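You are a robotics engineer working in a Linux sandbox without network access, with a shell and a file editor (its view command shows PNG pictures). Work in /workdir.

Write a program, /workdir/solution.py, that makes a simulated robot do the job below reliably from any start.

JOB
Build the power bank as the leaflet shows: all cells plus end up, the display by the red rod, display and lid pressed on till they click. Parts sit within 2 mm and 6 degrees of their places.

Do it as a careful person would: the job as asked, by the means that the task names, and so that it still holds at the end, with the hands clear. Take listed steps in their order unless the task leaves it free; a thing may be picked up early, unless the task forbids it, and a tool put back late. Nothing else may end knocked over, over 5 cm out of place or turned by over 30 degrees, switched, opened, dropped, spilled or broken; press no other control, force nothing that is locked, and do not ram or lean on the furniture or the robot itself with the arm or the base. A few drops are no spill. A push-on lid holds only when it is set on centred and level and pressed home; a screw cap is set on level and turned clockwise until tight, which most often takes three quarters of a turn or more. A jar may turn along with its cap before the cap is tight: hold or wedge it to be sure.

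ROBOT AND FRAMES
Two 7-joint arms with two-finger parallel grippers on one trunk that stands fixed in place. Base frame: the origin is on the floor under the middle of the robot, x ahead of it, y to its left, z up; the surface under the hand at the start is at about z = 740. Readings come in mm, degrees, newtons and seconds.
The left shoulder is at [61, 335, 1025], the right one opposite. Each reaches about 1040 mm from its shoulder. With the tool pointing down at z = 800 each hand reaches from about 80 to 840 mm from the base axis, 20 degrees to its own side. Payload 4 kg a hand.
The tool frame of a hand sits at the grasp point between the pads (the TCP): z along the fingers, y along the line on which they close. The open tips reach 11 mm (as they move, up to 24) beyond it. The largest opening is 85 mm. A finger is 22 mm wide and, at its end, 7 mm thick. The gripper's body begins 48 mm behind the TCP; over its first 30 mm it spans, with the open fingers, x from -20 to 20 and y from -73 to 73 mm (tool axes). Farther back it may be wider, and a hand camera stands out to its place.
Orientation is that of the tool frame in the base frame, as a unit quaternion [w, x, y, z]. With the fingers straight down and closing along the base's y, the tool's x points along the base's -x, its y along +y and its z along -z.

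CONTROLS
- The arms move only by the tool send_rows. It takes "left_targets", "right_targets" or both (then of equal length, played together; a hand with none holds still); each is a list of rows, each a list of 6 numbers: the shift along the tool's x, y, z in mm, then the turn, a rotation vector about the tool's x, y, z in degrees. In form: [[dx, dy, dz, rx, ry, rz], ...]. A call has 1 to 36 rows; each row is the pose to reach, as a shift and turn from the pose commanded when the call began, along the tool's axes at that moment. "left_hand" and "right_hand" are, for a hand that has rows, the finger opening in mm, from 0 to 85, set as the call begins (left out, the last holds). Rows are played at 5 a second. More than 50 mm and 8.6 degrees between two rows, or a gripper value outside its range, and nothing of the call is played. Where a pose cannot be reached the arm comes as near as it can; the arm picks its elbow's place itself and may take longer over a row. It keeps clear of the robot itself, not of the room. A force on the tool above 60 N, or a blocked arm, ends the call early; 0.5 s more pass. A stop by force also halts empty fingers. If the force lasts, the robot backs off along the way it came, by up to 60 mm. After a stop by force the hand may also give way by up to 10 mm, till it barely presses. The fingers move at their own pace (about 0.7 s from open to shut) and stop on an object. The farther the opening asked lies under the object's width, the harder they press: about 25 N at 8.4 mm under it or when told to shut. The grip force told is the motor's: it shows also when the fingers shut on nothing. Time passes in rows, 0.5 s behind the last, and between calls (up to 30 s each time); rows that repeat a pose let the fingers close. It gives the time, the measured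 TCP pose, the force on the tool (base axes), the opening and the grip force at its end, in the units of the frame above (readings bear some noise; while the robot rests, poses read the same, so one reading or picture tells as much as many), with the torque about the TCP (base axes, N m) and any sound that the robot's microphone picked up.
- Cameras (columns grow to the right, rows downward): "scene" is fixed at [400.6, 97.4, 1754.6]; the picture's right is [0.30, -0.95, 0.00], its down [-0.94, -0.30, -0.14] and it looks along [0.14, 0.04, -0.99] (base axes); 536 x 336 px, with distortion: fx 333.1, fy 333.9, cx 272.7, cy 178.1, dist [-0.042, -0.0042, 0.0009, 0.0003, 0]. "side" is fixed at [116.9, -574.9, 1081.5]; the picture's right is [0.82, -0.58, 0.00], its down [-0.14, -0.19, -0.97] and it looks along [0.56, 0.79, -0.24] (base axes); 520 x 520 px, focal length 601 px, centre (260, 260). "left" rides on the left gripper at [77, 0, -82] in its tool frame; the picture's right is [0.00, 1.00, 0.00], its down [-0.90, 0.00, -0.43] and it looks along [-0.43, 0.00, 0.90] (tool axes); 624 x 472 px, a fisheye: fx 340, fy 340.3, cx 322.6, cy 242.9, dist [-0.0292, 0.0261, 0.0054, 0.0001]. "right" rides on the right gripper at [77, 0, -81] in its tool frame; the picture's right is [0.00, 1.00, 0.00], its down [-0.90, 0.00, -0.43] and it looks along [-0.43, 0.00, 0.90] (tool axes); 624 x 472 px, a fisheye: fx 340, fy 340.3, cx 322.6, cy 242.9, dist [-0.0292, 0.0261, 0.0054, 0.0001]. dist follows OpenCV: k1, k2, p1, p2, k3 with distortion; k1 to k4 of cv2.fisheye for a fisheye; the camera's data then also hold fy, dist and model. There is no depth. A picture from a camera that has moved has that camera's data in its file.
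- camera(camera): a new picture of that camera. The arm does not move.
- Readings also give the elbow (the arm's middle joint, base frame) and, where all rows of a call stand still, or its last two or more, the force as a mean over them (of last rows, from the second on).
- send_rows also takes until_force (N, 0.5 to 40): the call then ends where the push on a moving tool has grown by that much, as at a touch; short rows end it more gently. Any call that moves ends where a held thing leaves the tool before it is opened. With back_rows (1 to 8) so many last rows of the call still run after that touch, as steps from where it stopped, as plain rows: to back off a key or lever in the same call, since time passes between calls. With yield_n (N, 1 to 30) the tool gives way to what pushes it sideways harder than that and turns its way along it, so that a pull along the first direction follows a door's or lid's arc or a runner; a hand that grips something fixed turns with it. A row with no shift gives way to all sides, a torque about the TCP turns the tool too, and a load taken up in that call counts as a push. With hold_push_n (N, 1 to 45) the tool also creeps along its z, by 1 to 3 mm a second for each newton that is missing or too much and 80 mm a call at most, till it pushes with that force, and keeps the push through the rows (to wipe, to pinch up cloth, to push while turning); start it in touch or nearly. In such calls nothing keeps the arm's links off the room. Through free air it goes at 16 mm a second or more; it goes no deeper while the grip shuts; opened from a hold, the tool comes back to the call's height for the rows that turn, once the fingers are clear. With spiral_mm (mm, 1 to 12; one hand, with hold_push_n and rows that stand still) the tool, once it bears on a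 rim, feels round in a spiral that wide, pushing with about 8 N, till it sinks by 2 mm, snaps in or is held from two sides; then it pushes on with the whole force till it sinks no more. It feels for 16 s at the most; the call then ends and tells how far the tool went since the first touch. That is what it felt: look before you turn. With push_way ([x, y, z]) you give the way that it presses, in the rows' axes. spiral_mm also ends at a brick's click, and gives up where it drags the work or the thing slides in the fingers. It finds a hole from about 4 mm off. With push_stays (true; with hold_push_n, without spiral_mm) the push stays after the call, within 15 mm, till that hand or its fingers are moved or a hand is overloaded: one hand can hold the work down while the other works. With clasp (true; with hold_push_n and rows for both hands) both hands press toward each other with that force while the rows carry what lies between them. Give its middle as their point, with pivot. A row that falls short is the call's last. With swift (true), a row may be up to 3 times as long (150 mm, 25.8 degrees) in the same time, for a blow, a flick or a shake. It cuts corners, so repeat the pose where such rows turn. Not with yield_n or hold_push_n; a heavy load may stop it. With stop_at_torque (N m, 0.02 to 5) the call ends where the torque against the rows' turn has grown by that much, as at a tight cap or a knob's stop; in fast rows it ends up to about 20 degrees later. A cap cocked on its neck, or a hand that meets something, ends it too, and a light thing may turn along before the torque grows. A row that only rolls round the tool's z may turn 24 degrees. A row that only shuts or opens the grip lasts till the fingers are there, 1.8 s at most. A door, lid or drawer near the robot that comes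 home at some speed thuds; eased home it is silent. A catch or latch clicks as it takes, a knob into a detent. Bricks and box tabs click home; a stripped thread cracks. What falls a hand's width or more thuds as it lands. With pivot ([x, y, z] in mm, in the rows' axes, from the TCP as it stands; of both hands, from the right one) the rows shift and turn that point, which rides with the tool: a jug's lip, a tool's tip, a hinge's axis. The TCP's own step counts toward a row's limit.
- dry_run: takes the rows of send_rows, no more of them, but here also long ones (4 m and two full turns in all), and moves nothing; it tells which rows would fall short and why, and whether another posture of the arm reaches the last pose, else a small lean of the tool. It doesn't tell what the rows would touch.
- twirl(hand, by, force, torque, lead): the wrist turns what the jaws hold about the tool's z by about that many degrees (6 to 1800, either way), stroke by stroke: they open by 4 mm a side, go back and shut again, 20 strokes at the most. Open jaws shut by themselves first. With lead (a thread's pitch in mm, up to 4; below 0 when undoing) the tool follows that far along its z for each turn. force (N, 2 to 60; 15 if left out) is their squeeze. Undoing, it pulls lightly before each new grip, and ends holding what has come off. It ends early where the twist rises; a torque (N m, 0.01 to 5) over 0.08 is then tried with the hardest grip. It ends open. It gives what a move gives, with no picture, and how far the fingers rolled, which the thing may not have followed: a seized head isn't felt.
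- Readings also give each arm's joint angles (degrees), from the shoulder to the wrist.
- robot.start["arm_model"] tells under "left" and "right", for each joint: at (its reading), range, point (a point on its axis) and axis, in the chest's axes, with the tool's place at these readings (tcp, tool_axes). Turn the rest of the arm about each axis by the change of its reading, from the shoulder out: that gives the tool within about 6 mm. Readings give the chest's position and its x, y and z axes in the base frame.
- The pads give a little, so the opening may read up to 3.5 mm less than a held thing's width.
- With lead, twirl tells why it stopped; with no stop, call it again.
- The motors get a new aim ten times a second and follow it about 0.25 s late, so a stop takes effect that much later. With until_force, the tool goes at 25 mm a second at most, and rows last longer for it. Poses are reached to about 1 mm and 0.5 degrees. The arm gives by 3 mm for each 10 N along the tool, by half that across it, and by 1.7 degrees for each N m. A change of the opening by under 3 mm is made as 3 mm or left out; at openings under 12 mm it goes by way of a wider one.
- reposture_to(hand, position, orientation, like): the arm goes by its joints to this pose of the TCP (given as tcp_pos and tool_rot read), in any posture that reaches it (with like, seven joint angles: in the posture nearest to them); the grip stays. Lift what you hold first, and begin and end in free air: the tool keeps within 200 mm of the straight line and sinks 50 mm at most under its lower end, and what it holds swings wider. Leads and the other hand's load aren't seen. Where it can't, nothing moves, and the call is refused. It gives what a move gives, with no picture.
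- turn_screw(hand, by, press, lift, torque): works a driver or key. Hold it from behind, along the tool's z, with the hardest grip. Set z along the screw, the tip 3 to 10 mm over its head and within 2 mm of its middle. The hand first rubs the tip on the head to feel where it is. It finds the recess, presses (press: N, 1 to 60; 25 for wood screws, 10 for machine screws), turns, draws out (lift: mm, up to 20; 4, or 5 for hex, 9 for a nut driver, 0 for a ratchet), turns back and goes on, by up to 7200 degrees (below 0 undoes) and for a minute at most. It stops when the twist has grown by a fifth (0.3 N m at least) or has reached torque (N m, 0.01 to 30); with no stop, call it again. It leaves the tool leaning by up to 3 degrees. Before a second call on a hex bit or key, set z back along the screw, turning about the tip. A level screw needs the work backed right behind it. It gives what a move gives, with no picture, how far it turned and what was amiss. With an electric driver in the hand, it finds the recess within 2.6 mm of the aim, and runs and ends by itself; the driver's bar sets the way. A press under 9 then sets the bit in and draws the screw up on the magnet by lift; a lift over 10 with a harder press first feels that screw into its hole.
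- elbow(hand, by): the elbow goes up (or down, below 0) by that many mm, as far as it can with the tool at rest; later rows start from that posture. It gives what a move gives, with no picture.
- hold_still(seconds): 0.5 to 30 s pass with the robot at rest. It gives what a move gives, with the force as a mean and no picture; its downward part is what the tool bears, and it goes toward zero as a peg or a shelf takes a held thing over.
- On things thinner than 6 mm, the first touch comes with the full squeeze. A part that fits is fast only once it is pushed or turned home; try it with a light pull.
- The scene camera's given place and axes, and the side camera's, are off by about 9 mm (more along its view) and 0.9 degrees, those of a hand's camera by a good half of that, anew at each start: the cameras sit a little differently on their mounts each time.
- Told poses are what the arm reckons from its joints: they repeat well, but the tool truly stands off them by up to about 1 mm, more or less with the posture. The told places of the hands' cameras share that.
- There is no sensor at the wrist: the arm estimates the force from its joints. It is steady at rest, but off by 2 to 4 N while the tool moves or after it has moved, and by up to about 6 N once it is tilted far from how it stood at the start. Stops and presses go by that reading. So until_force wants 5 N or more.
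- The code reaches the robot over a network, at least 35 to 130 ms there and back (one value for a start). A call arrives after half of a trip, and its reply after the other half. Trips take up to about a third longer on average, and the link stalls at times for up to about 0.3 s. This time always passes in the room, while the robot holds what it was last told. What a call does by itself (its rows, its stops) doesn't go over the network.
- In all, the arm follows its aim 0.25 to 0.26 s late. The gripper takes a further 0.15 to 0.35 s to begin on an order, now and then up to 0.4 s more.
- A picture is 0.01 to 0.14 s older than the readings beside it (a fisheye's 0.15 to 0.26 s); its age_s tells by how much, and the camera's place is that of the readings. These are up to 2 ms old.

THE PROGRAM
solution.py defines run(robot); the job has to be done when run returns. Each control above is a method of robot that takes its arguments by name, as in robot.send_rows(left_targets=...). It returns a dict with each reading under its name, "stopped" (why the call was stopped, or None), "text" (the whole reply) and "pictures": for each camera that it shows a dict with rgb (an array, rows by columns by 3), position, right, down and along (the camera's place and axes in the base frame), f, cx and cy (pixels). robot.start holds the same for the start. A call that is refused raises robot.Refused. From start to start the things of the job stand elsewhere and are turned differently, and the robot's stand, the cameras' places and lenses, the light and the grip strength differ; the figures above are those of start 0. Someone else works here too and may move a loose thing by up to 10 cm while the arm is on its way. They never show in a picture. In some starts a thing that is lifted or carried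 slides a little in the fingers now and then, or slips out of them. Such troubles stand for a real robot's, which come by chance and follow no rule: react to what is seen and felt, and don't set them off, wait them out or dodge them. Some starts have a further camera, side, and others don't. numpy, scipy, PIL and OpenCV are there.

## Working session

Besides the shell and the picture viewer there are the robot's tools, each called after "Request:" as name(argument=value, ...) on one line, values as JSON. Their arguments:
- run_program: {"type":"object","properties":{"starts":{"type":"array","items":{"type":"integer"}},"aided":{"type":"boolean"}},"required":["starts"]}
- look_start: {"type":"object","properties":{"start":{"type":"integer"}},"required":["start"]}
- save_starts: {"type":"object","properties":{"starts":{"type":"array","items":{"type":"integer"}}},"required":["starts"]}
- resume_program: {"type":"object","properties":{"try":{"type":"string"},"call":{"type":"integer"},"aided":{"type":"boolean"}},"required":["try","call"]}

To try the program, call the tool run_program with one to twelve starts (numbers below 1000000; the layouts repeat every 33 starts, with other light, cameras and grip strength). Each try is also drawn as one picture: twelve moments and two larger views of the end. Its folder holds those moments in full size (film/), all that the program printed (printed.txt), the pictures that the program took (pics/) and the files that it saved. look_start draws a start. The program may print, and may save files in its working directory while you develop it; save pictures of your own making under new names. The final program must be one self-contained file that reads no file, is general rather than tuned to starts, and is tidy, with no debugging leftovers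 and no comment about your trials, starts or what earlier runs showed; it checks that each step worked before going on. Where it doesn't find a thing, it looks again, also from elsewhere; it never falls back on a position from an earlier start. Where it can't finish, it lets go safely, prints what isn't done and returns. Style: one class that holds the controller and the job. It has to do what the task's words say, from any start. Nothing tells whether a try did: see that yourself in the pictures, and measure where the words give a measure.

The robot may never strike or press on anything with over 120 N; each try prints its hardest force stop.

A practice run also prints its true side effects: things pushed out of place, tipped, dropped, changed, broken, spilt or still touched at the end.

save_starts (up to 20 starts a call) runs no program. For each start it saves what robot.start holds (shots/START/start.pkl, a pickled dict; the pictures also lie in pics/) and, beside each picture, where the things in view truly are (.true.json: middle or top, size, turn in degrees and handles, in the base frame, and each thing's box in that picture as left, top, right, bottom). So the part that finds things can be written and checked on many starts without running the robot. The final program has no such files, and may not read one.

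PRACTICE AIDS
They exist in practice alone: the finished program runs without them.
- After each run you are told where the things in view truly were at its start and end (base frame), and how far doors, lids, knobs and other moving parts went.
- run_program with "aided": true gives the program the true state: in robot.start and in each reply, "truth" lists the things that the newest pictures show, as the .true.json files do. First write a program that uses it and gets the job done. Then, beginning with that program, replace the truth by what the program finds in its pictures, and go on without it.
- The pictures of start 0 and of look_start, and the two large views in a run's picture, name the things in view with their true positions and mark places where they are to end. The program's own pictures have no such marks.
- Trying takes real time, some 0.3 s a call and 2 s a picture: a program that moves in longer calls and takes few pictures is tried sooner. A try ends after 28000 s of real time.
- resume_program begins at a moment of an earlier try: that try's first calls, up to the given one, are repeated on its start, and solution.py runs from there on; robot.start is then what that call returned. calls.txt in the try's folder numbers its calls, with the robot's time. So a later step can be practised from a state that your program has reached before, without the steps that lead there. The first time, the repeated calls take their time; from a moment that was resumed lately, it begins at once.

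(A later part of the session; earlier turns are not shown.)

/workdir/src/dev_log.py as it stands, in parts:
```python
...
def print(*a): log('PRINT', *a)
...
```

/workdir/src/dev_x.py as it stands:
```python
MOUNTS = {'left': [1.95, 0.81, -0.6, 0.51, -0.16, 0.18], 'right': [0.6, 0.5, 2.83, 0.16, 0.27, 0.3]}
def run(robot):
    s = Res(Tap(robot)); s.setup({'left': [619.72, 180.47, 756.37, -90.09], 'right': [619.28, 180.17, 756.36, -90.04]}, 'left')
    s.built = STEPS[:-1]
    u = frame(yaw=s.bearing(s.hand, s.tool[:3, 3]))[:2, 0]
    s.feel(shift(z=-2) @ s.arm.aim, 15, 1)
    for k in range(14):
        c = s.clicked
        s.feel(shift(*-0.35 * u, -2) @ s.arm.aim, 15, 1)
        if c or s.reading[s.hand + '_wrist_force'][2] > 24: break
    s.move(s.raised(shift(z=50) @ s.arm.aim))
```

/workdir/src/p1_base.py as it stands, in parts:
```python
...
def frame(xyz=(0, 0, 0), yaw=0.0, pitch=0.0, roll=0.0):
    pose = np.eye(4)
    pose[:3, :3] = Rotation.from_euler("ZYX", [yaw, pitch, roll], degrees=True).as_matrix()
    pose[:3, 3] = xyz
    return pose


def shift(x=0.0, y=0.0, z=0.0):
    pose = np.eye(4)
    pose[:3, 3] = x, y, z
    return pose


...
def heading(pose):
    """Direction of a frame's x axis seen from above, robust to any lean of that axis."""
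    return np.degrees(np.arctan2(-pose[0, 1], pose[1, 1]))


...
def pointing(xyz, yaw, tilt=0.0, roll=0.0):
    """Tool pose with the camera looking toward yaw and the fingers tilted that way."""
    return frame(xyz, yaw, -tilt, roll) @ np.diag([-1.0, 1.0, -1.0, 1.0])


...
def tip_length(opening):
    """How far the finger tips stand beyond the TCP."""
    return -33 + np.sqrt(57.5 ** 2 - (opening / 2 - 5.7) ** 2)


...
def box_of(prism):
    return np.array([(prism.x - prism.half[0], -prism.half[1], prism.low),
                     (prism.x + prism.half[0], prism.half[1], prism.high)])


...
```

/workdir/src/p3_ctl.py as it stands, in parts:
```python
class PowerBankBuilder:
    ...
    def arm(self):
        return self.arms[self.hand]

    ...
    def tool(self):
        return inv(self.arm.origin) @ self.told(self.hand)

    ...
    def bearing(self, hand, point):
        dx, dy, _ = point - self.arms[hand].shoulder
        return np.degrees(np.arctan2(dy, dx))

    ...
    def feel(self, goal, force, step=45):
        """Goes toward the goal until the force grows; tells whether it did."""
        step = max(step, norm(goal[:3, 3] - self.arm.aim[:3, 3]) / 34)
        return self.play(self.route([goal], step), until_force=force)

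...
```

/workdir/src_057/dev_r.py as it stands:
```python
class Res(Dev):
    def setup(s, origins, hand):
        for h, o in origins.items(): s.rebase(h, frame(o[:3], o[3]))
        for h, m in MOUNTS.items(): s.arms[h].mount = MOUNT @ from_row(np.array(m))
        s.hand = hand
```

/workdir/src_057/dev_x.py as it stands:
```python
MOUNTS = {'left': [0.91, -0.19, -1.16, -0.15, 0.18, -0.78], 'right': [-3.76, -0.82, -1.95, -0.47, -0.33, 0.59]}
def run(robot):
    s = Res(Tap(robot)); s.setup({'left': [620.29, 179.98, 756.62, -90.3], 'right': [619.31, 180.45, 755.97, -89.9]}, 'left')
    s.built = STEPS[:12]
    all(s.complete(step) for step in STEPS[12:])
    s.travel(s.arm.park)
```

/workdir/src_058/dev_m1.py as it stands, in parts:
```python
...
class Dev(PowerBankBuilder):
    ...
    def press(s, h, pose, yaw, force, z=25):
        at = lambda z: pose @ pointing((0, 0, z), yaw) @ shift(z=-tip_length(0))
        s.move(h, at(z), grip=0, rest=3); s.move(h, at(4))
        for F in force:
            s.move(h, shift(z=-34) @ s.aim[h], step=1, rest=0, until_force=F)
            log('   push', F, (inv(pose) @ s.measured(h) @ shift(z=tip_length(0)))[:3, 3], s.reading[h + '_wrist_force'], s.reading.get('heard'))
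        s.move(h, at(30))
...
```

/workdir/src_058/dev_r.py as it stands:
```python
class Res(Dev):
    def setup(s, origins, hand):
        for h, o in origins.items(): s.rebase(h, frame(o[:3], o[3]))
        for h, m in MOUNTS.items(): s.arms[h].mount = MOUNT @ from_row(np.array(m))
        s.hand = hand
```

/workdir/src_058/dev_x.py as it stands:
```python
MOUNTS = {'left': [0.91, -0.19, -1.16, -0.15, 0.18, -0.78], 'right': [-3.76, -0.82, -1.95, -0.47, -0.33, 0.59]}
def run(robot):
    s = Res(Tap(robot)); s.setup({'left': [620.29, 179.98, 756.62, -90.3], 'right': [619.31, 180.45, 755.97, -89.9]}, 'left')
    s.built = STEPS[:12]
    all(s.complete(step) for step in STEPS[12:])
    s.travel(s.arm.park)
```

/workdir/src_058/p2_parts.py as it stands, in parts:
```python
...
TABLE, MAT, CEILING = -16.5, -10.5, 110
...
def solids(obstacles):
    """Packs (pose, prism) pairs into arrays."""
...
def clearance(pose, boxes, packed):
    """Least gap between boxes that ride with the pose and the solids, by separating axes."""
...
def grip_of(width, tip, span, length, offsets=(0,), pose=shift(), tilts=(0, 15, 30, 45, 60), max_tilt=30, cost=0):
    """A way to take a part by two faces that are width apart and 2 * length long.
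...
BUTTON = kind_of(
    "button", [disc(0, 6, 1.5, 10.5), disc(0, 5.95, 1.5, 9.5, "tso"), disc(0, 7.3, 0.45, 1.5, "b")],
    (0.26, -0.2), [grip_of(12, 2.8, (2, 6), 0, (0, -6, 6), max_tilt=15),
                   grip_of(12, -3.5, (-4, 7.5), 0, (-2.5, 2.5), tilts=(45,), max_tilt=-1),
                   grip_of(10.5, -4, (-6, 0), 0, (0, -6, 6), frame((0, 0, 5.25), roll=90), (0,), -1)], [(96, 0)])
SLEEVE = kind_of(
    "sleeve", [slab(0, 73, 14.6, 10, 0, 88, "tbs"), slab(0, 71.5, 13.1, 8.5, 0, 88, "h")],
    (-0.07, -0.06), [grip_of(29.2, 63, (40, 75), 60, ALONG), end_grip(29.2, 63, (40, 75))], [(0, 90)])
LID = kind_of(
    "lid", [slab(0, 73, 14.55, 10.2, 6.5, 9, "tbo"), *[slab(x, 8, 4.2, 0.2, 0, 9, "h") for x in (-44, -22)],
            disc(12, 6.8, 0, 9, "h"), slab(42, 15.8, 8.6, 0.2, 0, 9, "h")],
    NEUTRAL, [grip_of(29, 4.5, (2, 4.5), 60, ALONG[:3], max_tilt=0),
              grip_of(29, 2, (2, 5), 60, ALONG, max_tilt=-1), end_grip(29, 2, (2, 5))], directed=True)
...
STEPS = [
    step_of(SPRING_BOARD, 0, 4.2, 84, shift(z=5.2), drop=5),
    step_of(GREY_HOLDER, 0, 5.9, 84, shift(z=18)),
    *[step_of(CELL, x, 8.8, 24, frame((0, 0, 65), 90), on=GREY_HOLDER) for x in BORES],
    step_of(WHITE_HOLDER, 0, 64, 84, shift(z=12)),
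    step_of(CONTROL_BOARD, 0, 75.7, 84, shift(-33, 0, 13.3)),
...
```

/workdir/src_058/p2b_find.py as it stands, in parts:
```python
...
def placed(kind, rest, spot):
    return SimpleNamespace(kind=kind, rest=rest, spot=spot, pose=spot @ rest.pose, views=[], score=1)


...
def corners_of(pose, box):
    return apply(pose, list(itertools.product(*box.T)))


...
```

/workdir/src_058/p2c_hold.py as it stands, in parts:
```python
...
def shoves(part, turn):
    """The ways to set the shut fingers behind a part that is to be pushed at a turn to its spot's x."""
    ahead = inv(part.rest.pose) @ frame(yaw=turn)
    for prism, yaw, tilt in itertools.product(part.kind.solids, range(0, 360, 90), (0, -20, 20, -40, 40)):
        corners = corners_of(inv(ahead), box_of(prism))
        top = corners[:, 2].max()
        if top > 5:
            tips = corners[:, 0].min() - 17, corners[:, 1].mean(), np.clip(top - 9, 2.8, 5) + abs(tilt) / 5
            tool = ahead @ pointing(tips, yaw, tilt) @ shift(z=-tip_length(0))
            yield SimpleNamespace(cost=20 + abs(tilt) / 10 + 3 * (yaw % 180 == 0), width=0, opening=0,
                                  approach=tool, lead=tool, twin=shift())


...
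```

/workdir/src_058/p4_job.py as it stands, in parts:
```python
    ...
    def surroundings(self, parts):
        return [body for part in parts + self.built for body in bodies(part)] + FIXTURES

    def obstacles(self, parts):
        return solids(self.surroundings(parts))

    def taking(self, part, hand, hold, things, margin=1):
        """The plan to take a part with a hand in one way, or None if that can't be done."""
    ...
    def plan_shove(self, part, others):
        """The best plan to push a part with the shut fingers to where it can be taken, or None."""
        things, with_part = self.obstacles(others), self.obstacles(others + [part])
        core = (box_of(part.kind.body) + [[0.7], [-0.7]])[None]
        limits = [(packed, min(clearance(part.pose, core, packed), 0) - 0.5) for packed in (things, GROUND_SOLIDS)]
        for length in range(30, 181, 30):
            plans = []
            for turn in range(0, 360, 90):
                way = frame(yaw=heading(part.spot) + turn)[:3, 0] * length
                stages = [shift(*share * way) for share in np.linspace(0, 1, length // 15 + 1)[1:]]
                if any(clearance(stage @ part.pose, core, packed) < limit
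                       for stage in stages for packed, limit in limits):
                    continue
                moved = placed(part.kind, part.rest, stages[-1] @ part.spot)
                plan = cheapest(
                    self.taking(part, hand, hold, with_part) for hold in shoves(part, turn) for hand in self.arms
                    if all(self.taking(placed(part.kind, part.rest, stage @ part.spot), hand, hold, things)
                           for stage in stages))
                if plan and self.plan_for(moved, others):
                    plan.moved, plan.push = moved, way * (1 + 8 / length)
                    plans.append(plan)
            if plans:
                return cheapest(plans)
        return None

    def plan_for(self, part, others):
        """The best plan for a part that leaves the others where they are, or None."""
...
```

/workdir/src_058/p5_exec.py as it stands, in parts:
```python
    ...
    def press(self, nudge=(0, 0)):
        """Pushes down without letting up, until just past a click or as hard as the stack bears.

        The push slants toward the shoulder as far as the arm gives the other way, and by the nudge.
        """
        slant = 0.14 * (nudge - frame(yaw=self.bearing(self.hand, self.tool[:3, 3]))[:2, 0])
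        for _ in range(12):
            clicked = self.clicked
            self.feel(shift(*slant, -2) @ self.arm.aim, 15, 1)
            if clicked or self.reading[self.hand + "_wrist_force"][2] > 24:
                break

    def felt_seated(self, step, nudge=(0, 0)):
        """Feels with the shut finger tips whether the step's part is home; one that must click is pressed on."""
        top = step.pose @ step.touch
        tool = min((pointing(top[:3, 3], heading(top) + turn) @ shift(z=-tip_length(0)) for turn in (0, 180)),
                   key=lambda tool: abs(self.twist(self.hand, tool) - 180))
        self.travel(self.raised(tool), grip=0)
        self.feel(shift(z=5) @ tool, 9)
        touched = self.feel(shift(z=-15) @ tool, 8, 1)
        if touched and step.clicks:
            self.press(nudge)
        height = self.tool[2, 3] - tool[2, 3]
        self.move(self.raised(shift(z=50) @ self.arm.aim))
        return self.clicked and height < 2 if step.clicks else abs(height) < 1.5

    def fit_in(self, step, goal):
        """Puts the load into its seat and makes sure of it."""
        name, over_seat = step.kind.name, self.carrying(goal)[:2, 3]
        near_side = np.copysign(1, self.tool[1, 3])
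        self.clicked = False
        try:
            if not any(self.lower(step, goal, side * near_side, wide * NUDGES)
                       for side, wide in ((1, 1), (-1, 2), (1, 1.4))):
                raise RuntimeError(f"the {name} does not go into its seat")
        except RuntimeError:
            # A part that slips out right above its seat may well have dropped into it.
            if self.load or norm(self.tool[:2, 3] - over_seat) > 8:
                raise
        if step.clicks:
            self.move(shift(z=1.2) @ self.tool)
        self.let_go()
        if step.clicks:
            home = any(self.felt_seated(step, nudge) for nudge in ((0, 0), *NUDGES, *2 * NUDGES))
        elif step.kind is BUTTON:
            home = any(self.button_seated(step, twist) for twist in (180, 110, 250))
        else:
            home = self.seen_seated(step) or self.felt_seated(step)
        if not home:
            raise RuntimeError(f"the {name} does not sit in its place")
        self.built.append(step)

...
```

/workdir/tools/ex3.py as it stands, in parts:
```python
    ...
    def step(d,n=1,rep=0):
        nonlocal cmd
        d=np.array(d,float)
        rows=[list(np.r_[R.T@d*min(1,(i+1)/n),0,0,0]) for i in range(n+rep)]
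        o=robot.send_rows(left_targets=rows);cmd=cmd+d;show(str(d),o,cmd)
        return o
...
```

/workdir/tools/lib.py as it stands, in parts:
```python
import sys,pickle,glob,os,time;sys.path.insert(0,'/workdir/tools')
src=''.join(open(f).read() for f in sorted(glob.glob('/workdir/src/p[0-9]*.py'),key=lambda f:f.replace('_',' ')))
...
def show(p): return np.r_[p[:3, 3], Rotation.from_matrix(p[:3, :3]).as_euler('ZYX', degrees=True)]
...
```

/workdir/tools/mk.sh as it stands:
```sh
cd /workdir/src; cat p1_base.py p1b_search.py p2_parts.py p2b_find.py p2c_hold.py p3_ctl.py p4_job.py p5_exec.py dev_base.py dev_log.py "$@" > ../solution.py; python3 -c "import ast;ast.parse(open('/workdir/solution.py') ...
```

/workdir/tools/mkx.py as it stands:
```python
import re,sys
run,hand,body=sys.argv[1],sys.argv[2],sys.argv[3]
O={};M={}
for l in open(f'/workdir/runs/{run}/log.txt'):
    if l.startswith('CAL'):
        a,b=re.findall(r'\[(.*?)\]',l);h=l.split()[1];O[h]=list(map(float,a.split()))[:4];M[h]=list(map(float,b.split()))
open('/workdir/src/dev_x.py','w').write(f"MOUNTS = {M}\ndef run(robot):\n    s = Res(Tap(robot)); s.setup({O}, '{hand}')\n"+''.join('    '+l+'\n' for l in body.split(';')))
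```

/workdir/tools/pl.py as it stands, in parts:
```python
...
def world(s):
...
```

```bash
cd /workdir; cat > /tmp/e1.py <<'E'
import sys; sys.path.insert(0,'/workdir/tools'); from ed import *
rep('''        """Pushes down without letting up, until just past a click or as hard as the stack bears.

        The push slants toward the shoulder as far as the arm gives the other way, and by the nudge.
        """
        slant = 0.14 * (nudge - frame(yaw=self.bearing(self.hand, self.tool[:3, 3]))[:2, 0])
        for _ in range(12):
            clicked = self.clicked
            self.feel(shift(*slant, -2) @ self.arm.aim, 15, 1)
''','''        """Pushes down without letting up, until just past a click or as hard as the stack bears.

        The arm gives away from its shoulder, so the push slants as far as keeps the tool over the nudged spot.
        """
        spot, outward = self.tool[:2, 3] + nudge, frame(yaw=self.bearing(self.hand, self.tool[:3, 3]))[:2, 0]
        for _ in range(14):
            clicked, slant = self.clicked, 0.5 * (spot - self.tool[:2, 3]) - 0.25 * outward
            self.feel(shift(*slant, -2) @ self.arm.aim, 15, 1)
''')
rep('''        touched = self.feel(shift(z=-15) @ tool, 8, 1)
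        if touched and step.clicks:
            self.press(nudge)
        height = self.tool[2, 3] - tool[2, 3]
''','''        if step.clicks:
            self.press(nudge)
        else:
            self.feel(shift(z=-15) @ tool, 8, 1)
        height = self.tool[2, 3] - tool[2, 3]
''')
rep('''        for length in range(30, 181, 30):
            plans = []
            for turn in range(0, 360, 90):
''','''        for skew, length in itertools.product((0, -heading(part.spot), 45 - heading(part.spot)), range(30, 181, 30)):
            plans = []
            for turn in np.arange(0, 360, 90) + skew:
''')
E
python3 /tmp/e1.py; bash tools/mk.sh; cd tools; export OMP_NUM_THREADS=1 OPENBLAS_NUM_THREADS=1; cat > t532b.py <<'E'
from pl import *
import time
B=world(532%33);B.built=STEPS[:11];B.loose=[p for p in B.loose if p.kind in (SLEEVE,LID)]
pose=frame((-7.04,38.77,-3.19),100.99,84.01,169.39);rest=BUTTON.rests[1]
p=placed(BUTTON,rest,pose@inv(rest.pose));t=time.time()
pl=B.plan_shove(p,B.loose);print(time.time()-t,pl and (pl.push,pl.hand,pl.cost,show(p.pose@pl.hold.approach)))
E
python3 t532b.py; cat drop.py
```

```text
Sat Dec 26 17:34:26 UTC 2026
16.244511127471924 (array([-98.,   0.,   0.]), 'left', np.float64(31.46640037673062), array([ 18.75,  41.84,  20.83,  89.61,  19.7 , 178.87]))
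from pl import *
# planner on random landings: drop.py KIND REST N seed
kind=KINDS[sys.argv[1]];rest=kind.rests[int(sys.argv[2])];rng=np.random.default_rng(int(sys.argv[4]));n=0;fails=0
while n<int(sys.argv[3]):
    s=int(rng.integers(33));B=world(s);k=int(rng.choice([i for i,st in enumerate(STEPS) if st.kind is kind]))
    for st in STEPS[:k]:
        c=[p for p in B.loose if p.kind is st.kind];B.loose=without(B.loose,c[rng.integers(len(c))])
    B.built=STEPS[:k];c=[p for p in B.loose if p.kind is kind];p=c[rng.integers(len(c))];B.loose=without(B.loose,p)
    u=rng.random();xy=p.spot[:2,3]*u+np.array([0,40*rng.choice([-1,1])])*(1-u)+rng.normal(0,30,2);spot=frame((*xy,0),rng.uniform(0,360))
    if len(sys.argv)>5: spot=frame((rng.normal(0,25),rng.choice([-1,1])*rng.uniform(33,55),0),rng.choice([0,180])+rng.normal(0,5));xy=spot[:2,3]
    th=B.surroundings(B.loose);G=[g for g in settled(spot,rest.foot,th) if clearance(g@rest.pose,(box_of(kind.body)+[[.3],[-.3]])[None],solids(th+GROUND))>-.1]
    if not G: continue
    g=min(G,key=lambda g:g[2,3]);q=placed(kind,rest,g)
    if kind is CELL and lean(g)>.5: continue
    gap=clearance(q.pose,box_of(kind.body)[None],solids(th))
    if gap>20 or (len(sys.argv)>5 and lean(g)>1): continue
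    B.loose=[o for o in B.loose if o.kind is not kind or np.hypot(*(o.spot[:2,3]-xy))<0]+[q] if kind is not CELL else B.loose+[q]
    n+=1;t0=time.time();pl=B.plan_for(q,without(B.loose,q))
    if not pl:
        B2=[o for o in B.loose if o.kind is not kind or o is q];old=B.loose;B.loose=B2;pl=B.choose(STEPS[k]);B.loose=old;tag='(later)'
    else: tag=''
    fails+=not pl
    print(s,k,show(g).round(),'gap %.0f'%gap,tag,pl and (pl.part.kind.name,d(pl),round(pl.cost),pl.moved and pl.moved.rest.upright or ''),'%.0fs'%(time.time()-t0),flush=True)
print('fails',fails,n)
```

```bash
cd /workdir; python3 tools/mkx.py 058_start526 left "s.built = STEPS[:-1];s.press();s.move(s.raised(shift(z=50) @ s.arm.aim))"; bash tools/mk.sh dev_r.py dev_x.py; grep -n "PLAN 11\|PRINT\|STOCK" runs/058_start532/log.txt | tail -22 | cut -c1-150
```

```text
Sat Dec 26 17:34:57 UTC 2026
24:STOCK 88s
575:PLAN 11 button call 405 ('button', 'left', (0, 0, 0, 0), 0, 'cost 0.5', 'direct') 0s
593:PRINT Setback: the button slipped out of the fingers
612:STOCK 30s
616:PLAN 11 button call 448 None 2s
617:PRINT Setback: there is no way to take the button
629:STOCK 51s
647:STOCK 59s
665:STOCK 17s
669:PLAN 11 button call 526 None 2s
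670:PRINT Setback: there is no way to take the button
681:STOCK 52s
699:STOCK 61s
717:STOCK 33s
735:STOCK 33s
739:PLAN 11 button call 629 None 0s
740:PRINT Setback: there is no way to take the button
743:PRINT Not fitted: button
744:PRINT Not fitted: sleeve
745:PRINT Not fitted: lid
```

Request:
resume_program(try="058_start526", call=618)

```text
start 526: the program ran to its end; ended at 1120 s after 10 calls; force stops 0; side effects: none; picture: runs/063_start526/film.png
truly, at the start (base frame, mm): green spring board middle [730.0, -35.0, 755.0], turned -90.0 degrees; tall grey cell holder middle [690.0, 395.0, 755.0], turned -90.0 degrees; purple cell middle [525.0, 32.0, 778.0], turned 103.0 degrees; purple cell middle [560.0, -35.0, 778.0], turned -90.0 degrees; purple cell middle [560.0, -90.0, 778.0], turned -90.0 degrees; purple cell middle [615.0, 20.0, 778.0], turned -90.0 degrees; purple cell middle [615.0, -35.0, 778.0], turned -90.0 degrees; purple cell middle [615.0, -90.0, 778.0], turned -90.0 degrees; white cell holder middle [630.0, 395.0, 752.0], turned -90.0 degrees; blue control board middle [671.0, 109.0, 753.0], turned 82.0 degrees; orange button middle [737.0, 239.0, 751.0], turned 108.0 degrees; aluminium sleeve middle [779.0, 452.0, 790.0], turned 106.0 degrees; charge display middle [783.0, -65.0, 750.0], turned -90.0 degrees; black port lid middle [533.0, 433.0, 750.0], turned 152.0 degrees; black end cap middle [620.0, 180.0, 795.0], turned -90.0 degrees; green job board middle [675.0, 180.0, 759.0], turned -90.0 degrees
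truly, at the end (base frame, mm): green spring board middle [621.0, 180.0, 763.0], turned -90.0 degrees; tall grey cell holder middle [621.0, 180.0, 771.0], turned -90.0 degrees; purple cell middle [621.0, 211.0, 798.0], turned -107.0 degrees; purple cell middle [621.0, 232.0, 798.0], turned 60.0 degrees; purple cell middle [621.0, 170.0, 798.0], turned -15.0 degrees; purple cell middle [620.0, 191.0, 798.0], turned 58.0 degrees; purple cell middle [621.0, 149.0, 798.0], turned 60.0 degrees; purple cell middle [621.0, 128.0, 798.0], turned 56.0 degrees; white cell holder middle [621.0, 180.0, 827.0], turned 90.0 degrees; blue control board middle [621.0, 180.0, 839.0], turned -90.0 degrees; orange button middle [621.0, 167.0, 844.0], turned -12.0 degrees; aluminium sleeve middle [621.0, 180.0, 801.0], turned -90.0 degrees; charge display middle [621.0, 138.0, 842.0], turned -90.0 degrees; black port lid middle [620.0, 180.0, 843.0], turned -90.0 degrees; black end cap middle [620.0, 180.0, 795.0], turned -90.0 degrees; green job board middle [675.0, 180.0, 759.0], turned -90.0 degrees
```

```bash
cd /workdir; cat runs/063_start526/log.txt | cut -c1-200; sed -n 612,616p runs/058_start532/log.txt | cut -c1-200; sed -n 586,596p runs/058_start532/log.txt | cut -c1-200
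```

```text
  mv l call 1 t 1109 [ -7.1   -0.33 117.7    0.32] e [0.26 0.46 0.2 ] 15   F [-0.5, -0.7, 2.1] o 0.0  load None
  mv l call 2 t 1110 [ -7.1   -0.13 116.8    0.32] e [ 0.43  0.37 -0.9 ] 15   F [-0.4, -1.0, 1.5] o 0.0  load None
  mv l call 3 t 1111 [ -7.1    0.17 116.6    0.32] e [ 0.59  0.07 -2.7 ] 15   F [-1.1, -0.7, 4.9] o 0.0  load None
  mv l call 4 t 1112 [ -7.     0.07 116.5    0.16] e [ 0.85  0.02 -4.6 ] 15   F [-1.6, -1.1, 7.1] o 0.0  load None
  mv l call 5 t 1114 [ -7.     0.37 116.4    0.16] e [ 1.07 -0.37 -6.5 ] 15   F [-2.2, -0.8, 10.2] o 0.0  load None
  mv l call 6 t 1115 [ -6.9    0.87 116.3    0.16] e [ 1.38 -1.12 -8.4 ] 15   F [-3.1, -0.4, 13.1] o 0.0  load None
  mv l call 7 t 1116 [ -7.1    0.87 116.2    0.16] e [  1.45  -1.62 -10.3 ] 15   F [-3.2, -0.9, 15.9] o 0.0  load None
  mv l call 8 t 1117 [ -7.5    0.17 114.9    0.16] e [  1.21  -1.41 -11.  ] 15   F [-1.2, 0.8, 18.1] o 0.0 snap load None
  mv l call 9 t 1118 [ -7.5    0.37 114.9    0.16] e [  1.18  -1.76 -13.  ] 15   F [-2.2, 1.3, 21.4] o 0.0  load None
STOCK 30s
    sleeve True [-199.62  159.06  -12.8    25.6    -0.15   -0.24] sc 0.62 st 0.01 m 0.00
    lid True [-279.82  -94.69  -11.62   68.71    0.12   -0.18] sc 0.64 st 0.00 m 0.00
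    button False [ -7.04  38.77  -3.19 100.99  84.01 169.39] sc 0.73 st 0.01 m 1.21
PLAN 11 button call 448 None 2s
  mv l call 416 t 740 [ 19.22  69.85  17.15 104.97] e [-0.23 -0.57 -0.33]    F [0.8, 0.5, -1.5] o 12.0  load None
  view 83 t 741
    fit button sc 0.71 n 30 pose [ 19.5   69.29 -10.17 -75.09  -0.03   0.04] d [ 0.8   0.01  0.31  0.    0.03 -0.  ]
    fit button sc 0.75 n 30 pose [ 19.59  69.   -10.43 -75.09  -0.07   0.04] d [ 0.1   0.02  0.05 -0.   -0.01 -0.  ]
    fit button sc 0.08 n 30 pose [ 19.01  71.06 -10.49 -75.09  -0.07   0.04] d [-0.04 -0.   -0.01  0.   -0.    0.  ]
  HAND button [ 1.1   0.02  0.05 -0.   -0.01 -0.  ] 
  mv l call 420 t 747 [ 10.88  44.07 105.05 179.59] e [ 0.26  0.09 18.1 ]  STOP stopped in row 14 (left hand): the held thing left the tool; the commanded pose is now the measured one F [1.3, 0.1, -1.
PRINT Setback: the button slipped out of the fingers
  mv l call 421 t 748 [ 10.88  44.17 105.15 179.59] e [ 0.   0.1 -0.1]    F [1.3, 0.1, -2.0] o 9.9  load None
  mv l call 423 t 750 [ 11.18  43.27 155.65 179.59] e [-0.25 -0.6  -0.5 ]    F [0.2, 1.9, -3.3] o 9.9  load None
  view 84 t 756
```

```bash
cd /workdir; grep -n "mv \|view" runs/058_start532/log.txt | awk -F: '$1>596 && $1<616' | tail -3 | cut -c1-120; python3 tools/mkx.py 058_start532 left "s.built = STEPS[:11];all(s.complete(step) for step in STEPS[11:])"; bash tools/mk.sh dev_r.py dev_x.py
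```

```text
602:  view 89 t 777
603:  view 90 t 781
604:  view 91 t 784
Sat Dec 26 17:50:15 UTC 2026
```

Request:
resume_program(try="058_start532", call=448)

```text
start 532: the program ran to its end; ended at 1642 s after 353 calls; force stops 0; side effects: none; picture: runs/064_start532/film.png
truly, at the start (base frame, mm): green spring board middle [680.0, 15.0, 755.0], turned -90.0 degrees; tall grey cell holder middle [640.0, 445.0, 755.0], turned -90.0 degrees; purple cell middle [430.0, 61.0, 749.0], turned 92.0 degrees; purple cell middle [533.0, 32.0, 778.0], turned -6.0 degrees; purple cell middle [541.0, -93.0, 778.0], turned -104.0 degrees; purple cell middle [565.0, 70.0, 778.0], turned -90.0 degrees; purple cell middle [565.0, 15.0, 778.0], turned -90.0 degrees; purple cell middle [565.0, -40.0, 778.0], turned -90.0 degrees; white cell holder middle [580.0, 445.0, 752.0], turned -90.0 degrees; blue control board middle [701.0, 195.0, 753.0], turned 87.0 degrees; orange button middle [640.0, 210.0, 751.0], turned -103.0 degrees; aluminium sleeve middle [729.0, 430.0, 790.0], turned 116.0 degrees; charge display middle [733.0, -15.0, 750.0], turned -90.0 degrees; black port lid middle [475.0, 510.0, 750.0], turned -21.0 degrees; black end cap middle [570.0, 230.0, 795.0], turned -90.0 degrees; green job board middle [625.0, 230.0, 759.0], turned -90.0 degrees
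truly, at the end (base frame, mm): green spring board middle [570.0, 230.0, 763.0], turned -90.0 degrees; tall grey cell holder middle [571.0, 230.0, 771.0], turned -90.0 degrees; purple cell middle [571.0, 178.0, 798.0], turned -34.0 degrees; purple cell middle [571.0, 220.0, 798.0], turned 145.0 degrees; purple cell middle [571.0, 241.0, 798.0], turned 47.0 degrees; purple cell middle [571.0, 261.0, 798.0], turned -11.0 degrees; purple cell middle [570.0, 282.0, 798.0], turned 60.0 degrees; purple cell middle [570.0, 199.0, 798.0], turned 60.0 degrees; white cell holder middle [571.0, 230.0, 827.0], turned -90.0 degrees; blue control board middle [570.0, 230.0, 839.0], turned -90.0 degrees; orange button middle [602.0, 203.0, 753.0], turned 48.0 degrees; aluminium sleeve middle [729.0, 430.0, 790.0], turned 116.0 degrees; charge display middle [570.0, 188.0, 842.0], turned -89.0 degrees; black port lid middle [475.0, 510.0, 750.0], turned -21.0 degrees; black end cap middle [570.0, 231.0, 795.0], turned -90.0 degrees; green job board middle [625.0, 230.0, 759.0], turned -90.0 degrees
```

```bash
cd /workdir; grep -v "  fit\|view" runs/064_start532/log.txt | cut -c1-200 | head -70
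```

```text
  mv l call 1 t 787 [-98.83  99.64 203.45  89.22] e [-0.35  1.48  1.55]    F [-0.8, 1.4, -1.9] o 84.8  load None
STOCK 39s
    sleeve True [-199.82  159.08  -12.1    25.56   -0.06   -0.28] sc 0.60 st 0.02 m 1.39
    lid True [-279.89  -94.76  -11.66   68.66   -0.     -0.15] sc 0.65 st 0.00 m 1.32
    button False [  -7.54   38.81   -3.11  131.01   84.01 -162.85] sc 0.76 st 0.00 m 1.25
PLAN 11 button call 25 ('SHOVE', 'button', 'left', array([98.,  0.,  0.]), array([ -29.  ,   42.5 ,   20.92,   90.57,   20.96, -178.39])) 18s
  REVIEW button True [  -7.64   38.31   -3.45  113.94   83.98 -177.39] sc 0.79 st 0.01
  mv l call 31 t 857 [-29.42  42.43  38.55  87.66] e [-0.06  0.03  0.44] 9   F [0.5, -0.8, -3.1] o 0.0  load None
  mv l call 32 t 859 [-29.52  42.13  19.65  87.66] e [-0.3  -0.06  0.65] 9   F [0.5, -0.3, -2.4] o 0.0  load None
  mv l call 33 t 862 [20.38 43.85 23.65 87.84] e [ -2.04 -48.2   -2.75] 8 STOP  F [0.6, 0.4, -2.5] o 0.0  load None
  mv l call 34 t 863 [15.48 43.96 23.65 87.84] e [ 0.1   0.1  -0.04]    F [0.9, 0.2, -3.6] o 0.0  load None
STOCK 15s
    sleeve True [-199.82  159.08  -12.1    25.56   -0.06   -0.28] sc 0.60 st 0.02 m 1.39
    lid True [-279.89  -94.76  -11.66   68.66   -0.     -0.15] sc 0.65 st 0.00 m 1.32
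    button False [  29.6    36.02   -3.4    64.01   84.01 -173.  ] sc 0.71 st 0.01 m 1.43
PLAN 11 button call 41 None 3s
PRINT Setback: there is no way to take the button
  mv l call 42 t 895 [111.33  11.21 139.65 140.84] e [-0.15 -0.45  0.16]    F [2.2, 1.2, -1.7] o 84.8  load None
  mv l call 44 t 897 [111.33  11.31 189.95 140.84] e [-0.11 -0.45 -0.07]    F [1.0, 0.1, -3.1] o 84.8  load None
  mv r call 58 t 917 [138.47  79.78 197.56 126.14] e [-0.55 -1.26 -0.65]    F [-1.9, -0.6, 0.4] o 85.3  load None
STOCK 47s
    sleeve True [-199.97  158.97  -11.97   25.55   -0.03   -0.27] sc 0.60 st 0.02 m 1.40
    lid True [-279.88  -95.03  -11.79   68.72    0.01   -0.21] sc 0.65 st 0.00 m 1.32
STOCK 64s
    sleeve True [-199.84  159.05  -12.47   25.6    -0.11   -0.21] sc 0.57 st 0.01 m 0.00
    lid True [-280.06  -94.67  -11.76   68.69    0.04   -0.1 ] sc 0.67 st 0.01 m 0.00
STOCK 27s
    sleeve True [-200.39  159.4   -12.44   25.63   -0.05    0.  ] sc 0.60 st 0.01 m 0.00
    lid True [-280.38  -94.73  -11.2    68.76   -0.15   -0.21] sc 0.66 st 0.01 m 0.00
    button False [  30.11   36.16   -3.27   64.02   84.03 -171.14] sc 0.61 st 0.01 m 0.86
PLAN 11 button call 119 None 3s
PRINT Setback: there is no way to take the button
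  mv r call 120 t 1080 [  92.07 -109.14  204.86   77.17] e [-0.13 -0.09  0.12]    F [-1.4, 0.1, 0.9] o 85.3  load None
  mv r call 122 t 1082 [  91.67 -108.54  255.06   77.17] e [ 0.42 -0.52  0.14]    F [-0.6, 2.6, 1.0] o 85.3  load None
  mv r call 129 t 1092 [ 318.47 -105.52  203.86  121.61] e [-0.67 -0.24  1.14]    F [-1.3, -0.1, -0.1] o 85.3  load None
STOCK 50s
    sleeve True [-199.88  159.08  -11.97   25.51   -0.04   -0.27] sc 0.59 st 0.01 m 1.38
    lid True [-279.71  -94.77  -11.5    68.68   -0.01   -0.22] sc 0.67 st 0.01 m 1.33
STOCK 55s
    sleeve True [-199.84  159.1   -12.43   25.54   -0.07   -0.24] sc 0.56 st 0.01 m 0.00
    lid True [-279.86  -94.51  -11.62   68.62    0.04   -0.04] sc 0.62 st 0.00 m 0.00
STOCK 38s
    sleeve True [-200.3   159.2   -12.95   25.66   -0.01   -0.13] sc 0.61 st 0.01 m 0.00
    lid True [-280.04  -94.71  -11.31   68.79   -0.14   -0.42] sc 0.67 st 0.01 m 0.00
STOCK 34s
    sleeve True [-200.34  159.19  -13.     25.67    0.01   -0.14] sc 0.61 st 0.01 m 0.00
    lid True [-279.95  -94.58  -11.35   68.81   -0.1    -0.58] sc 0.68 st 0.00 m 0.00
    button False [-657.4   244.37   -9.62   86.     83.99  178.37] sc 0.43 st 0.11 m 0.86
PLAN 11 button call 222 None 1s
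PRINT Setback: there is no way to take the button
  mv r call 223 t 1329 [471.67  69.56 205.16  36.28] e [-0.07 -0.08 -0.13]    F [1.4, 0.4, 0.8] o 85.3  load None
  mv r call 225 t 1331 [471.27  69.76 255.66  36.28] e [-0.18 -0.49 -0.48]    F [-1.3, 1.5, 1.6] o 85.3  load None
STOCK 51s
    sleeve True [-199.86  159.01  -11.89   25.55   -0.04   -0.24] sc 0.60 st 0.01 m 1.40
    lid True [-279.7   -94.69  -11.71   68.66    0.06   -0.21] sc 0.65 st 0.00 m 1.31
  mv r call 270 t 1420 [ 507.1  -163.82  204.66   99.67] e [0.46 1.19 0.34]    F [-2.5, 0.5, 0.3] o 85.3  load None
STOCK 60s
    sleeve True [-199.77  159.05  -12.38   25.57   -0.09   -0.19] sc 0.57 st 0.01 m 0.00
    lid True [-279.93  -94.3   -11.48   68.61    0.03   -0.08] sc 0.66 st 0.00 m 0.00
  mv r call 276 t 1458 [107.77  70.47 197.86  65.79] e [-1.36 -0.19 -0.07]    F [0.0, 2.6, 1.9] o 85.3  load None
  mv r call 288 t 1472 [ 649.74 -238.95  244.66   90.14] e [ 0.2   0.43 -1.2 ]    F [-0.6, 1.3, 0.1] o 85.3  load None
STOCK 28s
    sleeve True [-200.44  159.59  -12.86   25.68   -0.06    0.11] sc 0.64 st 0.01 m 0.00
    lid True [-280.18  -94.77  -11.43   68.77   -0.12   -0.43] sc 0.68 st 0.00 m 0.00
  mv r call 314 t 1536 [  99.76 -285.04  204.16   90.83] e [-0.03 -0.89  0.84]    F [-0.2, 2.3, 1.0] o 85.3  load None
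STOCK 55s
    sleeve True [-200.48  159.6   -12.95   25.69   -0.04    0.13] sc 0.64 st 0.01 m 0.00
    lid True [-280.09  -94.6   -11.05   68.77   -0.07   -0.29] sc 0.65 st 0.00 m 0.00
STOCK 24s
    sleeve True [-199.82  159.01  -10.68   25.65    0.02   -0.59] sc 0.57 st 0.01 m 0.00
```

```bash
cd /workdir; sed -n 1,94p src/p2_parts.py | grep -n "JIG_FRAME\|^JIG\|FIXTURES\|^MAT\|TABLE" ; cat > /tmp/e2.py <<'E'
import sys; sys.path.insert(0,'/workdir/tools'); from ed import *
rep('''                   grip_of(10.5, -4, (-6, 0), 0, (0, -6, 6), frame((0, 0, 5.25), roll=90), (0,), -1)], [(96, 0)])
''','''                   grip_of(10.5, -4, (-6, 0), 0, (0, -6, 6), frame((0, 0, 5.25), roll=90), (0,), -1),
                   *[grip_of(14.6, -5, (-6, -1), 0, (0, -6, 6), frame((0, 0, 1), 0, pitch), (0, 15, 30), -1)
                     for pitch in (90, -90)]], [(96, 0)])
''')
E
cd tools; export OMP_NUM_THREADS=1 OPENBLAS_NUM_THREADS=1; cat > dropb.py <<'E'
from pl import *
rest=BUTTON.rests[int(sys.argv[1])];rng=np.random.default_rng(5);n=0;fails=0;sh=0
while n<int(sys.argv[2]):
    s=int(rng.integers(33));B=world(s);B.built=STEPS[:11];B.loose=[p for p in B.loose if p.kind in (SLEEVE,LID)]
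    spot=frame((rng.normal(12,25),rng.choice([-1,1])*rng.uniform(28,48),MAT),rng.uniform(0,360));q=placed(BUTTON,rest,spot)
    if clearance(q.pose,(box_of(BUTTON.body)+[[.3],[-.3]])[None],solids(B.surroundings(B.loose)))<0: continue
    n+=1;t0=time.time();pl=B.plan_for(q,B.loose)
    if not pl and len(sys.argv)>3: pl=B.plan_shove(q,B.loose);sh+=bool(pl)
    fails+=not pl
    print(s,show(spot).round()[[0,1,3]],pl and (pl.push if pl.push is not None else (pl.hold.name,pl.hold.roll,round(pl.cost),pl.moved and pl.moved.rest.upright)),'%.0fs'%(time.time()-t0),flush=True)
print('fails',fails,'shoves',sh,n)
E
timeout 250 python3 dropb.py 1 40 > /tmp/b0.txt & sleep 3; python3 /tmp/e2.py; cd ..; bash tools/mk.sh; cd tools;  timeout 250 python3 dropb.py 1 40 > /tmp/b1.txt; wait; paste /tmp/b0.txt /tmp/b1.txt | cut -c1-200; head -5 pl.py
```

```text
5:TABLE, MAT, CEILING = -16.5, -10.5, 110
11:JIG_FRAME = [slab(0, 83, 24.6, 2.5, -10, 0, "t"), slab(0, 73.1, 14.6, 0.2, -5, 0, "h")]
13:JIG = shape(*JIG_FRAME, *RODS)
15:GROUND = [(shift(), slab(0, 2000, 2000, 0, -60, TABLE)), (shift(y=55), slab(0, 340, 160, 0, -60, MAT)), *RISERS]
18:MAT_BOXES = np.array([apply(pose, box_of(prism)) + [[-1], [1]] for pose, prism in GROUND[1:]])
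20:LEAFLET = frame((0, 236, TABLE), roll=-28) @ shift(y=10), slab(-12, 252, 10, 0, 0, 320)
21:CHARGER = shift(y=98), slab(-525, 150, 45, 0, TABLE, 20)
22:CABLES = shift(y=-45), slab(-550, 152, 68, 0, TABLE, -11)
24:FIXTURES = [
25:    (shift(), JIG_FRAME[0]), (shift(), slab(0, 71.5, 13.1, 8.5, 0, 4.2)),
28:LOOK_ALIKES = [SIGN, LEAFLET, CHARGER, (shift(), JIG_FRAME[0])]
39:    points, heights = apply(frame((*spot[:2, 3], 0), heading(spot)), foot), np.full(len(foot), TABLE)
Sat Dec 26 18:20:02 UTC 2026
22 [-21.  38. 103.] None 1s	22 [-21.  38. 103.] None 3s
32 [ 15. -36.  16.] ((2, -6, 0, 0), 14, 59, False) 19s	32 [ 15. -36.  16.] ((2, -6, 0, 0), 14, 59, False) 28s
0 [ 53. -41.  84.] None 1s	0 [ 53. -41.  84.] ((4, 0, 15, 0), 0, 37, False) 25s
9 [ 52. -46. -56.] ((1, -2.5, 45, 0), 0, 24, True) 2s	9 [ 52. -46. -56.] ((1, -2.5, 45, 0), 0, 24, True) 2s
3 [-17. -42.  22.] ((2, -6, 0, 0), 14, 55, False) 20s	3 [-17. -42.  22.] ((2, -6, 0, 0), 14, 55, False) 47s
31 [26. 46. 23.] None 1s	31 [26. 46. 23.] None 4s
12 [ 33.  33. -38.] None 1s	12 [ 33.  33. -38.] None 4s
29 [ 8. 42.  0.] ((2, 0, 0, 0), 4, 41, False) 14s	29 [ 8. 42.  0.] ((2, 0, 0, 0), 4, 41, False) 27s
1 [  4.  32. 117.] None 1s	1 [  4.  32. 117.] None 3s
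19 [ 30. -33. 115.] None 1s	19 [ 30. -33. 115.] None 4s
4 [13. 38. 85.] None 0s	4 [13. 38. 85.] ((3, -6, 0, 0), 14, 58, False) 23s
14 [-15. -36. -23.] None 2s	14 [-15. -36. -23.] None 5s
8 [  26.   43. -117.] ((2, -6, 0, 0), 14, 64, False) 17s	8 [  26.   43. -117.] ((4, 0, 15, 0), 0, 42, False) 20s
31 [  33.   32. -129.] None 1s	31 [  33.   32. -129.] None 4s
21 [  2. -41. 136.] ((2, 6, 0, 0), 14, 62, False) 13s	21 [  2. -41. 136.] ((2, 6, 0, 0), 14, 62, False) 22s
10 [  3.  36. -73.] None 2s	
27 [-10. -40. -21.] None 1s	
22 [-20.  44.  55.] None 1s	
11 [ -16.   36. -161.] None 1s	
21 [ 27. -34. 145.] None 1s	
4 [  1. -41. -23.] None 1s	
20 [-19.  48.  68.] None 1s	
27 [19. 36. 26.] None 1s	
32 [ 60. -39.  38.] ((2, -6, 0, 0), 14, 63, False) 17s	
32 [21. 37. 21.] None 1s	
24 [ -3. -35. -26.] None 1s	
15 [  39.   37. -120.] None 1s	
11 [-18.  44. 144.] ((1, -2.5, 45, 0), 0, 28, True) 1s	
30 [ -14.   38. -111.] None 1s	
6 [ 15.  35. 132.] None 1s	
24 [ 32. -44. -21.] ((1, -2.5, 45, 0), 0, 31, True) 2s	
8 [-25. -35. -63.] ((1, -2.5, 45, 0), 4, 35, True) 1s	
13 [ 46. -38. -99.] ((1, -2.5, 45, 0), 0, 24, True) 2s	
30 [-1. 38. 18.] None 1s	
7 [  5. -38. -60.] ((1, -2.5, 45, 0), 0, 30, True) 2s	
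27 [  39.  -38. -145.] None 1s	
16 [ 15.  39. 177.] None 1s	
19 [  61.   39. -118.] None 1s	
27 [ 46. -43. -16.] ((1, -2.5, 45, 0), 4, 37, True) 2s	
1 [ 28. -33.  17.] ((2, -6, 0, 0), 14, 62, False) 18s	
fails 26 shoves 0 40	
from lib import *
KIND={s.kind.name:s.kind for s in STEPS}
FLIP=int(os.environ.get('FLIP',0))
def world(s):
    st=pickle.load(open(f'/workdir/shots/{s}/start.pkl','rb'))
```

```bash
cd /workdir; grep -H "PLAN" runs/0[45]*/log.txt | grep -E "cost ([4-9][0-9]|[0-9]{3})\.|SHOVE" | sed 's/runs.//; s/.log.txt//' | cut -c1-170 | head -40; cat > /tmp/e3.py <<'E'
import sys; sys.path.insert(0,'/workdir/tools'); from ed import *
rep('''(0,), -1),
                   *[grip_of(14.6, -5, (-6, -1), 0, (0, -6, 6), frame((0, 0, 1), 0, pitch), (0, 15, 30), -1)
                     for pitch in (90, -90)]], [(96, 0)])
''','''(0,), -1)], [(96, 0)])
''')
rep('''    for prism, yaw, tilt in itertools.product(part.kind.solids, range(0, 360, 90), (0, -20, 20, -40, 40)):
        corners = corners_of(inv(ahead), box_of(prism))
        top = corners[:, 2].max()
        if top > 5:
            tips = corners[:, 0].min() - 17, corners[:, 1].mean(), np.clip(top - 9, 2.8, 5) + abs(tilt) / 5
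            tool = ahead @ pointing(tips, yaw, tilt) @ shift(z=-tip_length(0))
            yield SimpleNamespace(cost=20 + abs(tilt) / 10 + 3 * (yaw % 180 == 0), width=0, opening=0,
                                  approach=tool, lead=tool, twin=shift())
''','''    stances = [(yaw, tilt, 0) for yaw in range(0, 360, 90) for tilt in (0, -20, 20, -40, 40)]
    stances += [(yaw, 0, aside) for yaw in (90, 270) for aside in (-4, 4, -8, 8)]
    for prism, (yaw, tilt, aside) in itertools.product(part.kind.solids, stances):
        corners = corners_of(inv(ahead), box_of(prism))
        top = corners[:, 2].max()
        if top > 5:
            tips = corners[:, 0].min() - 17, corners[:, 1].mean() + aside, np.clip(top - 9, 2.8, 5) + abs(tilt) / 5
            tool = ahead @ pointing(tips, yaw, tilt) @ shift(z=-tip_length(0))
            yield SimpleNamespace(cost=20 + abs(tilt) / 10 + abs(aside) / 4 + 3 * (yaw % 180 == 0), width=0, opening=0,
                                  approach=tool, lead=tool, twin=shift())
''')
E
python3 /tmp/e3.py; bash tools/mk.sh; cd tools; export OMP_NUM_THREADS=1 OPENBLAS_NUM_THREADS=1; cat >> t532b.py <<'E'
for turn in (0,180):
    for h in shoves(p,turn-heading(p.spot)):
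        for hand in B.arms:
            pl=B.taking(p,hand,h,B.obstacles(B.loose+[p]))
            if pl: print(turn,hand,round(h.cost,1),round(pl.cost,1),show(p.pose@h.approach))
E
python3 t532b.py | head -40; grep -n "def hand_boxes" -A14 ../src/p1_base.py
```

```text
040_start401:PLAN 7 cell call 782 ('control board', 'left', (0, 11, -15, 180), 0, 'cost 44.5', ('detour', array([-180. ,   65. ,  -10.5,  135. ,    0. ,    0. ]))) 68s
040_start423:PLAN 7 cell call 353 ('cell', 'left', (1, 3, -135, 0), 0, 'cost 79.3', ('detour', array([-292.5,  -30. ,   -1.4,  180. ,  -90. ,    0. ]))) 9s
041_start438:PLAN 7 cell call 507 ('cell', 'left', (1, 3, -135, 0), 0, 'cost 67.8', ('detour', array([-32.5, 100. ,  -1.4, 180. , -90. ,   0. ]))) 20s
041_start453:PLAN 11 button call 903 ('button', 'left', (2, -6, 0, 0), 4, 'cost 43.9', ('detour', array([ -5.22, 100.  ,  -3.44, -91.6 ,  14.92, -96.21]))) 7s
046_start465:PLAN 7 cell call 290 ('cell', 'right', (1, 3, -135, 0), 0, 'cost 71.1', ('detour', array([122.5, 100. ,  -1.4,  -0. , -90. ,   0. ]))) 20s
047_start474:PLAN 4 cell call 167 ('cell', 'left', (1, 3, -135, 0), 0, 'cost 69.2', ('detour', array([-147.5,   65. ,   -1.4,   -0. ,  -90. ,    0. ]))) 52s
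047_start474:PLAN 5 cell call 196 ('SHOVE', 'cell', 'right', array([-68.  ,  -0.  ,   0.23]), array([ 280.3 ,  -89.81,   21.16,    0.04,   20.19, -179.88])) 39s
047_start479:PLAN 0 spring board call 104 ('SHOVE', 'spring board', 'right', array([-37.99,   0.77,  -0.2 ]), array([ 236.56,  130.05,   19.87,   -1.14,   19.7 , -179.95]
047_start479:PLAN 0 spring board call 120 ('SHOVE', 'spring board', 'right', array([-38.  ,   0.37,  -0.01]), array([ 233.93,  130.19,   19.64,  179.43,  -19.98, -179.98]
047_start479:PLAN 0 spring board call 135 ('SHOVE', 'spring board', 'left', array([37.97,  1.46,  0.01]), array([  57.26,  124.74,   19.56, -177.79,   20.02, -179.98])) 6
047_start479:PLAN 0 spring board call 152 ('SHOVE', 'spring board', 'left', array([-37.98,  -1.24,  -0.06]), array([222.41, 121.87,  19.59,  91.9 , -19.99, 179.91])) 7s
047_start479:PLAN 0 spring board call 167 ('SHOVE', 'spring board', 'right', array([-37.98,  -1.32,  -0.19]), array([221.61, 130.24,  17.45,   1.99,  -0.29, 179.94])) 7s
052_start494:PLAN 11 button call 495 ('SHOVE', 'button', 'right', array([ 1.37, 37.93,  1.87]), array([ 358.81,  123.37,   13.37,   -1.09,   19.3 , -177.02])) 3s
056_start500:PLAN 12 sleeve call 25 ('SHOVE', 'sleeve', 'left', array([-127.87,    5.7 ,    0.  ]), array([ 93.92, 104.81,  20.31,  87.47, -19.1 , 179.93])) 1s
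057_start512:PLAN 0 spring board call 141 ('SHOVE', 'spring board', 'left', array([97.98,  2.16,  0.  ]), array([138.75,  87.55,  18.67,  91.26, -26.51, 179.41])) 16s
057_start512:PLAN 0 spring board call 156 ('SHOVE', 'spring board', 'right', array([98.  , -0.34, -0.  ]), array([ 141.45,   94.23,   24.5 ,   89.81,   -6.66, -179.98])) 
057_start512:PLAN 0 spring board call 172 ('SHOVE', 'spring board', 'right', array([98.  , -0.65, -0.  ]), array([ 142.81,   93.78,   24.45,   89.8 ,   -5.64, -179.53])) 
057_start512:PLAN 0 spring board call 187 ('SHOVE', 'spring board', 'right', array([98.  , -0.12, -0.  ]), array([142.75,  86.96,  18.73,  89.93, -25.5 , 179.94])) 17s
057_start512:PLAN 0 spring board call 202 ('SHOVE', 'spring board', 'right', array([98.  ,  0.05,  0.  ]), array([145.3 ,  93.46,  24.38,  90.01,  -5.5 , 179.95])) 9s
057_start512:PLAN 0 spring board call 217 ('SHOVE', 'spring board', 'right', array([98.  , -0.76, -0.  ]), array([ 145.32,   87.56,   18.55,   89.55,  -25.01, -179.48])) 
057_start512:PLAN 0 spring board call 232 ('SHOVE', 'spring board', 'right', array([98.  , -0.54, -0.  ]), array([ 146.02,   93.58,   24.47,   89.82,   -5.57, -179.64])) 
057_start512:PLAN 0 spring board call 247 ('SHOVE', 'spring board', 'right', array([98.  , -0.22, -0.  ]), array([ 145.99,   87.16,   18.69,   89.87,  -25.65, -179.92])) 
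058_start527:PLAN 11 button call 452 ('SHOVE', 'button', 'right', array([ 0.94, 98.  ,  0.  ]), array([351.44, 116.93,  13.76,  89.57, -18.8 , 179.66])) 17s
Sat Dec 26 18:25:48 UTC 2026
18.101744174957275 (array([-98.,   0.,   0.]), 'left', np.float64(23.126524732990454), array([ 18.8 ,  41.57,  18.29,  90.  ,  -0.3 , 178.93]))
0 left 21.0 28.3 [-29.69  37.11  17.41  90.    -0.3  178.93]
0 left 22.0 23.5 [-29.69  41.11  17.43  90.    -0.3  178.93]
0 left 21.0 27.4 [-29.64  37.57  17.36  90.    -0.3  178.93]
0 left 22.0 23.3 [-29.64  41.57  17.39  90.    -0.3  178.93]
180 left 21.0 28.3 [ 19.21  37.11  18.32  90.    -0.3  178.93]
180 left 22.0 23.5 [ 19.21  41.11  18.34  90.    -0.3  178.93]
180 left 22.0 31.5 [ 18.75  41.84  20.83  89.61  19.7  178.87]
180 left 21.0 27.4 [ 18.8   37.57  18.27  90.    -0.3  178.93]
180 left 22.0 23.1 [ 18.8   41.57  18.29  90.    -0.3  178.93]
79:def hand_boxes(opening):
80-    """Boxes (low corner, high corner) round the camera, the body and both fingers, in the tool frame."""
81-    half, tip = opening / 2, tip_length(opening)
82-    knuckle = 63 + 0.25 * half
83-    boxes = [((45, -25, -115), (102, 25, -66)), ((-45, -45, -200), (45, 45, -78)),
84-             ((-20, -knuckle, -100), (20, knuckle, tip - 80)), ((-20, -40, -80), (20, 40, -48))]
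85-    for width, outer, back, front in ((11, half + 7.5, 16, 0), (11, half + 14, 38, 16), (20, half + 33, 55, 38),
86-                                      (20, (half + 35 + knuckle) / 2, 68, 55), (20, knuckle - 4, 80, 68)):
87-        boxes.append(((-width, half, tip - back), (width, outer, tip - front)))
88-        boxes.append(((-width, -outer, tip - back), (width, -half, tip - front)))
89-    return np.array(boxes, float)
90-
91-
92-# ---------------------------------------------------------------- shapes
93-
```

```bash
cd /workdir; python3 tools/mkx.py 058_start532 left "s.built = STEPS[:11];for _ in range(6):;    if not s.attempt(s.advance, STEPS[11]) or len(s.built) == 12: break"; bash tools/mk.sh dev_r.py dev_x.py
```

```text
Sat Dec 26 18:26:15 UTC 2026
```

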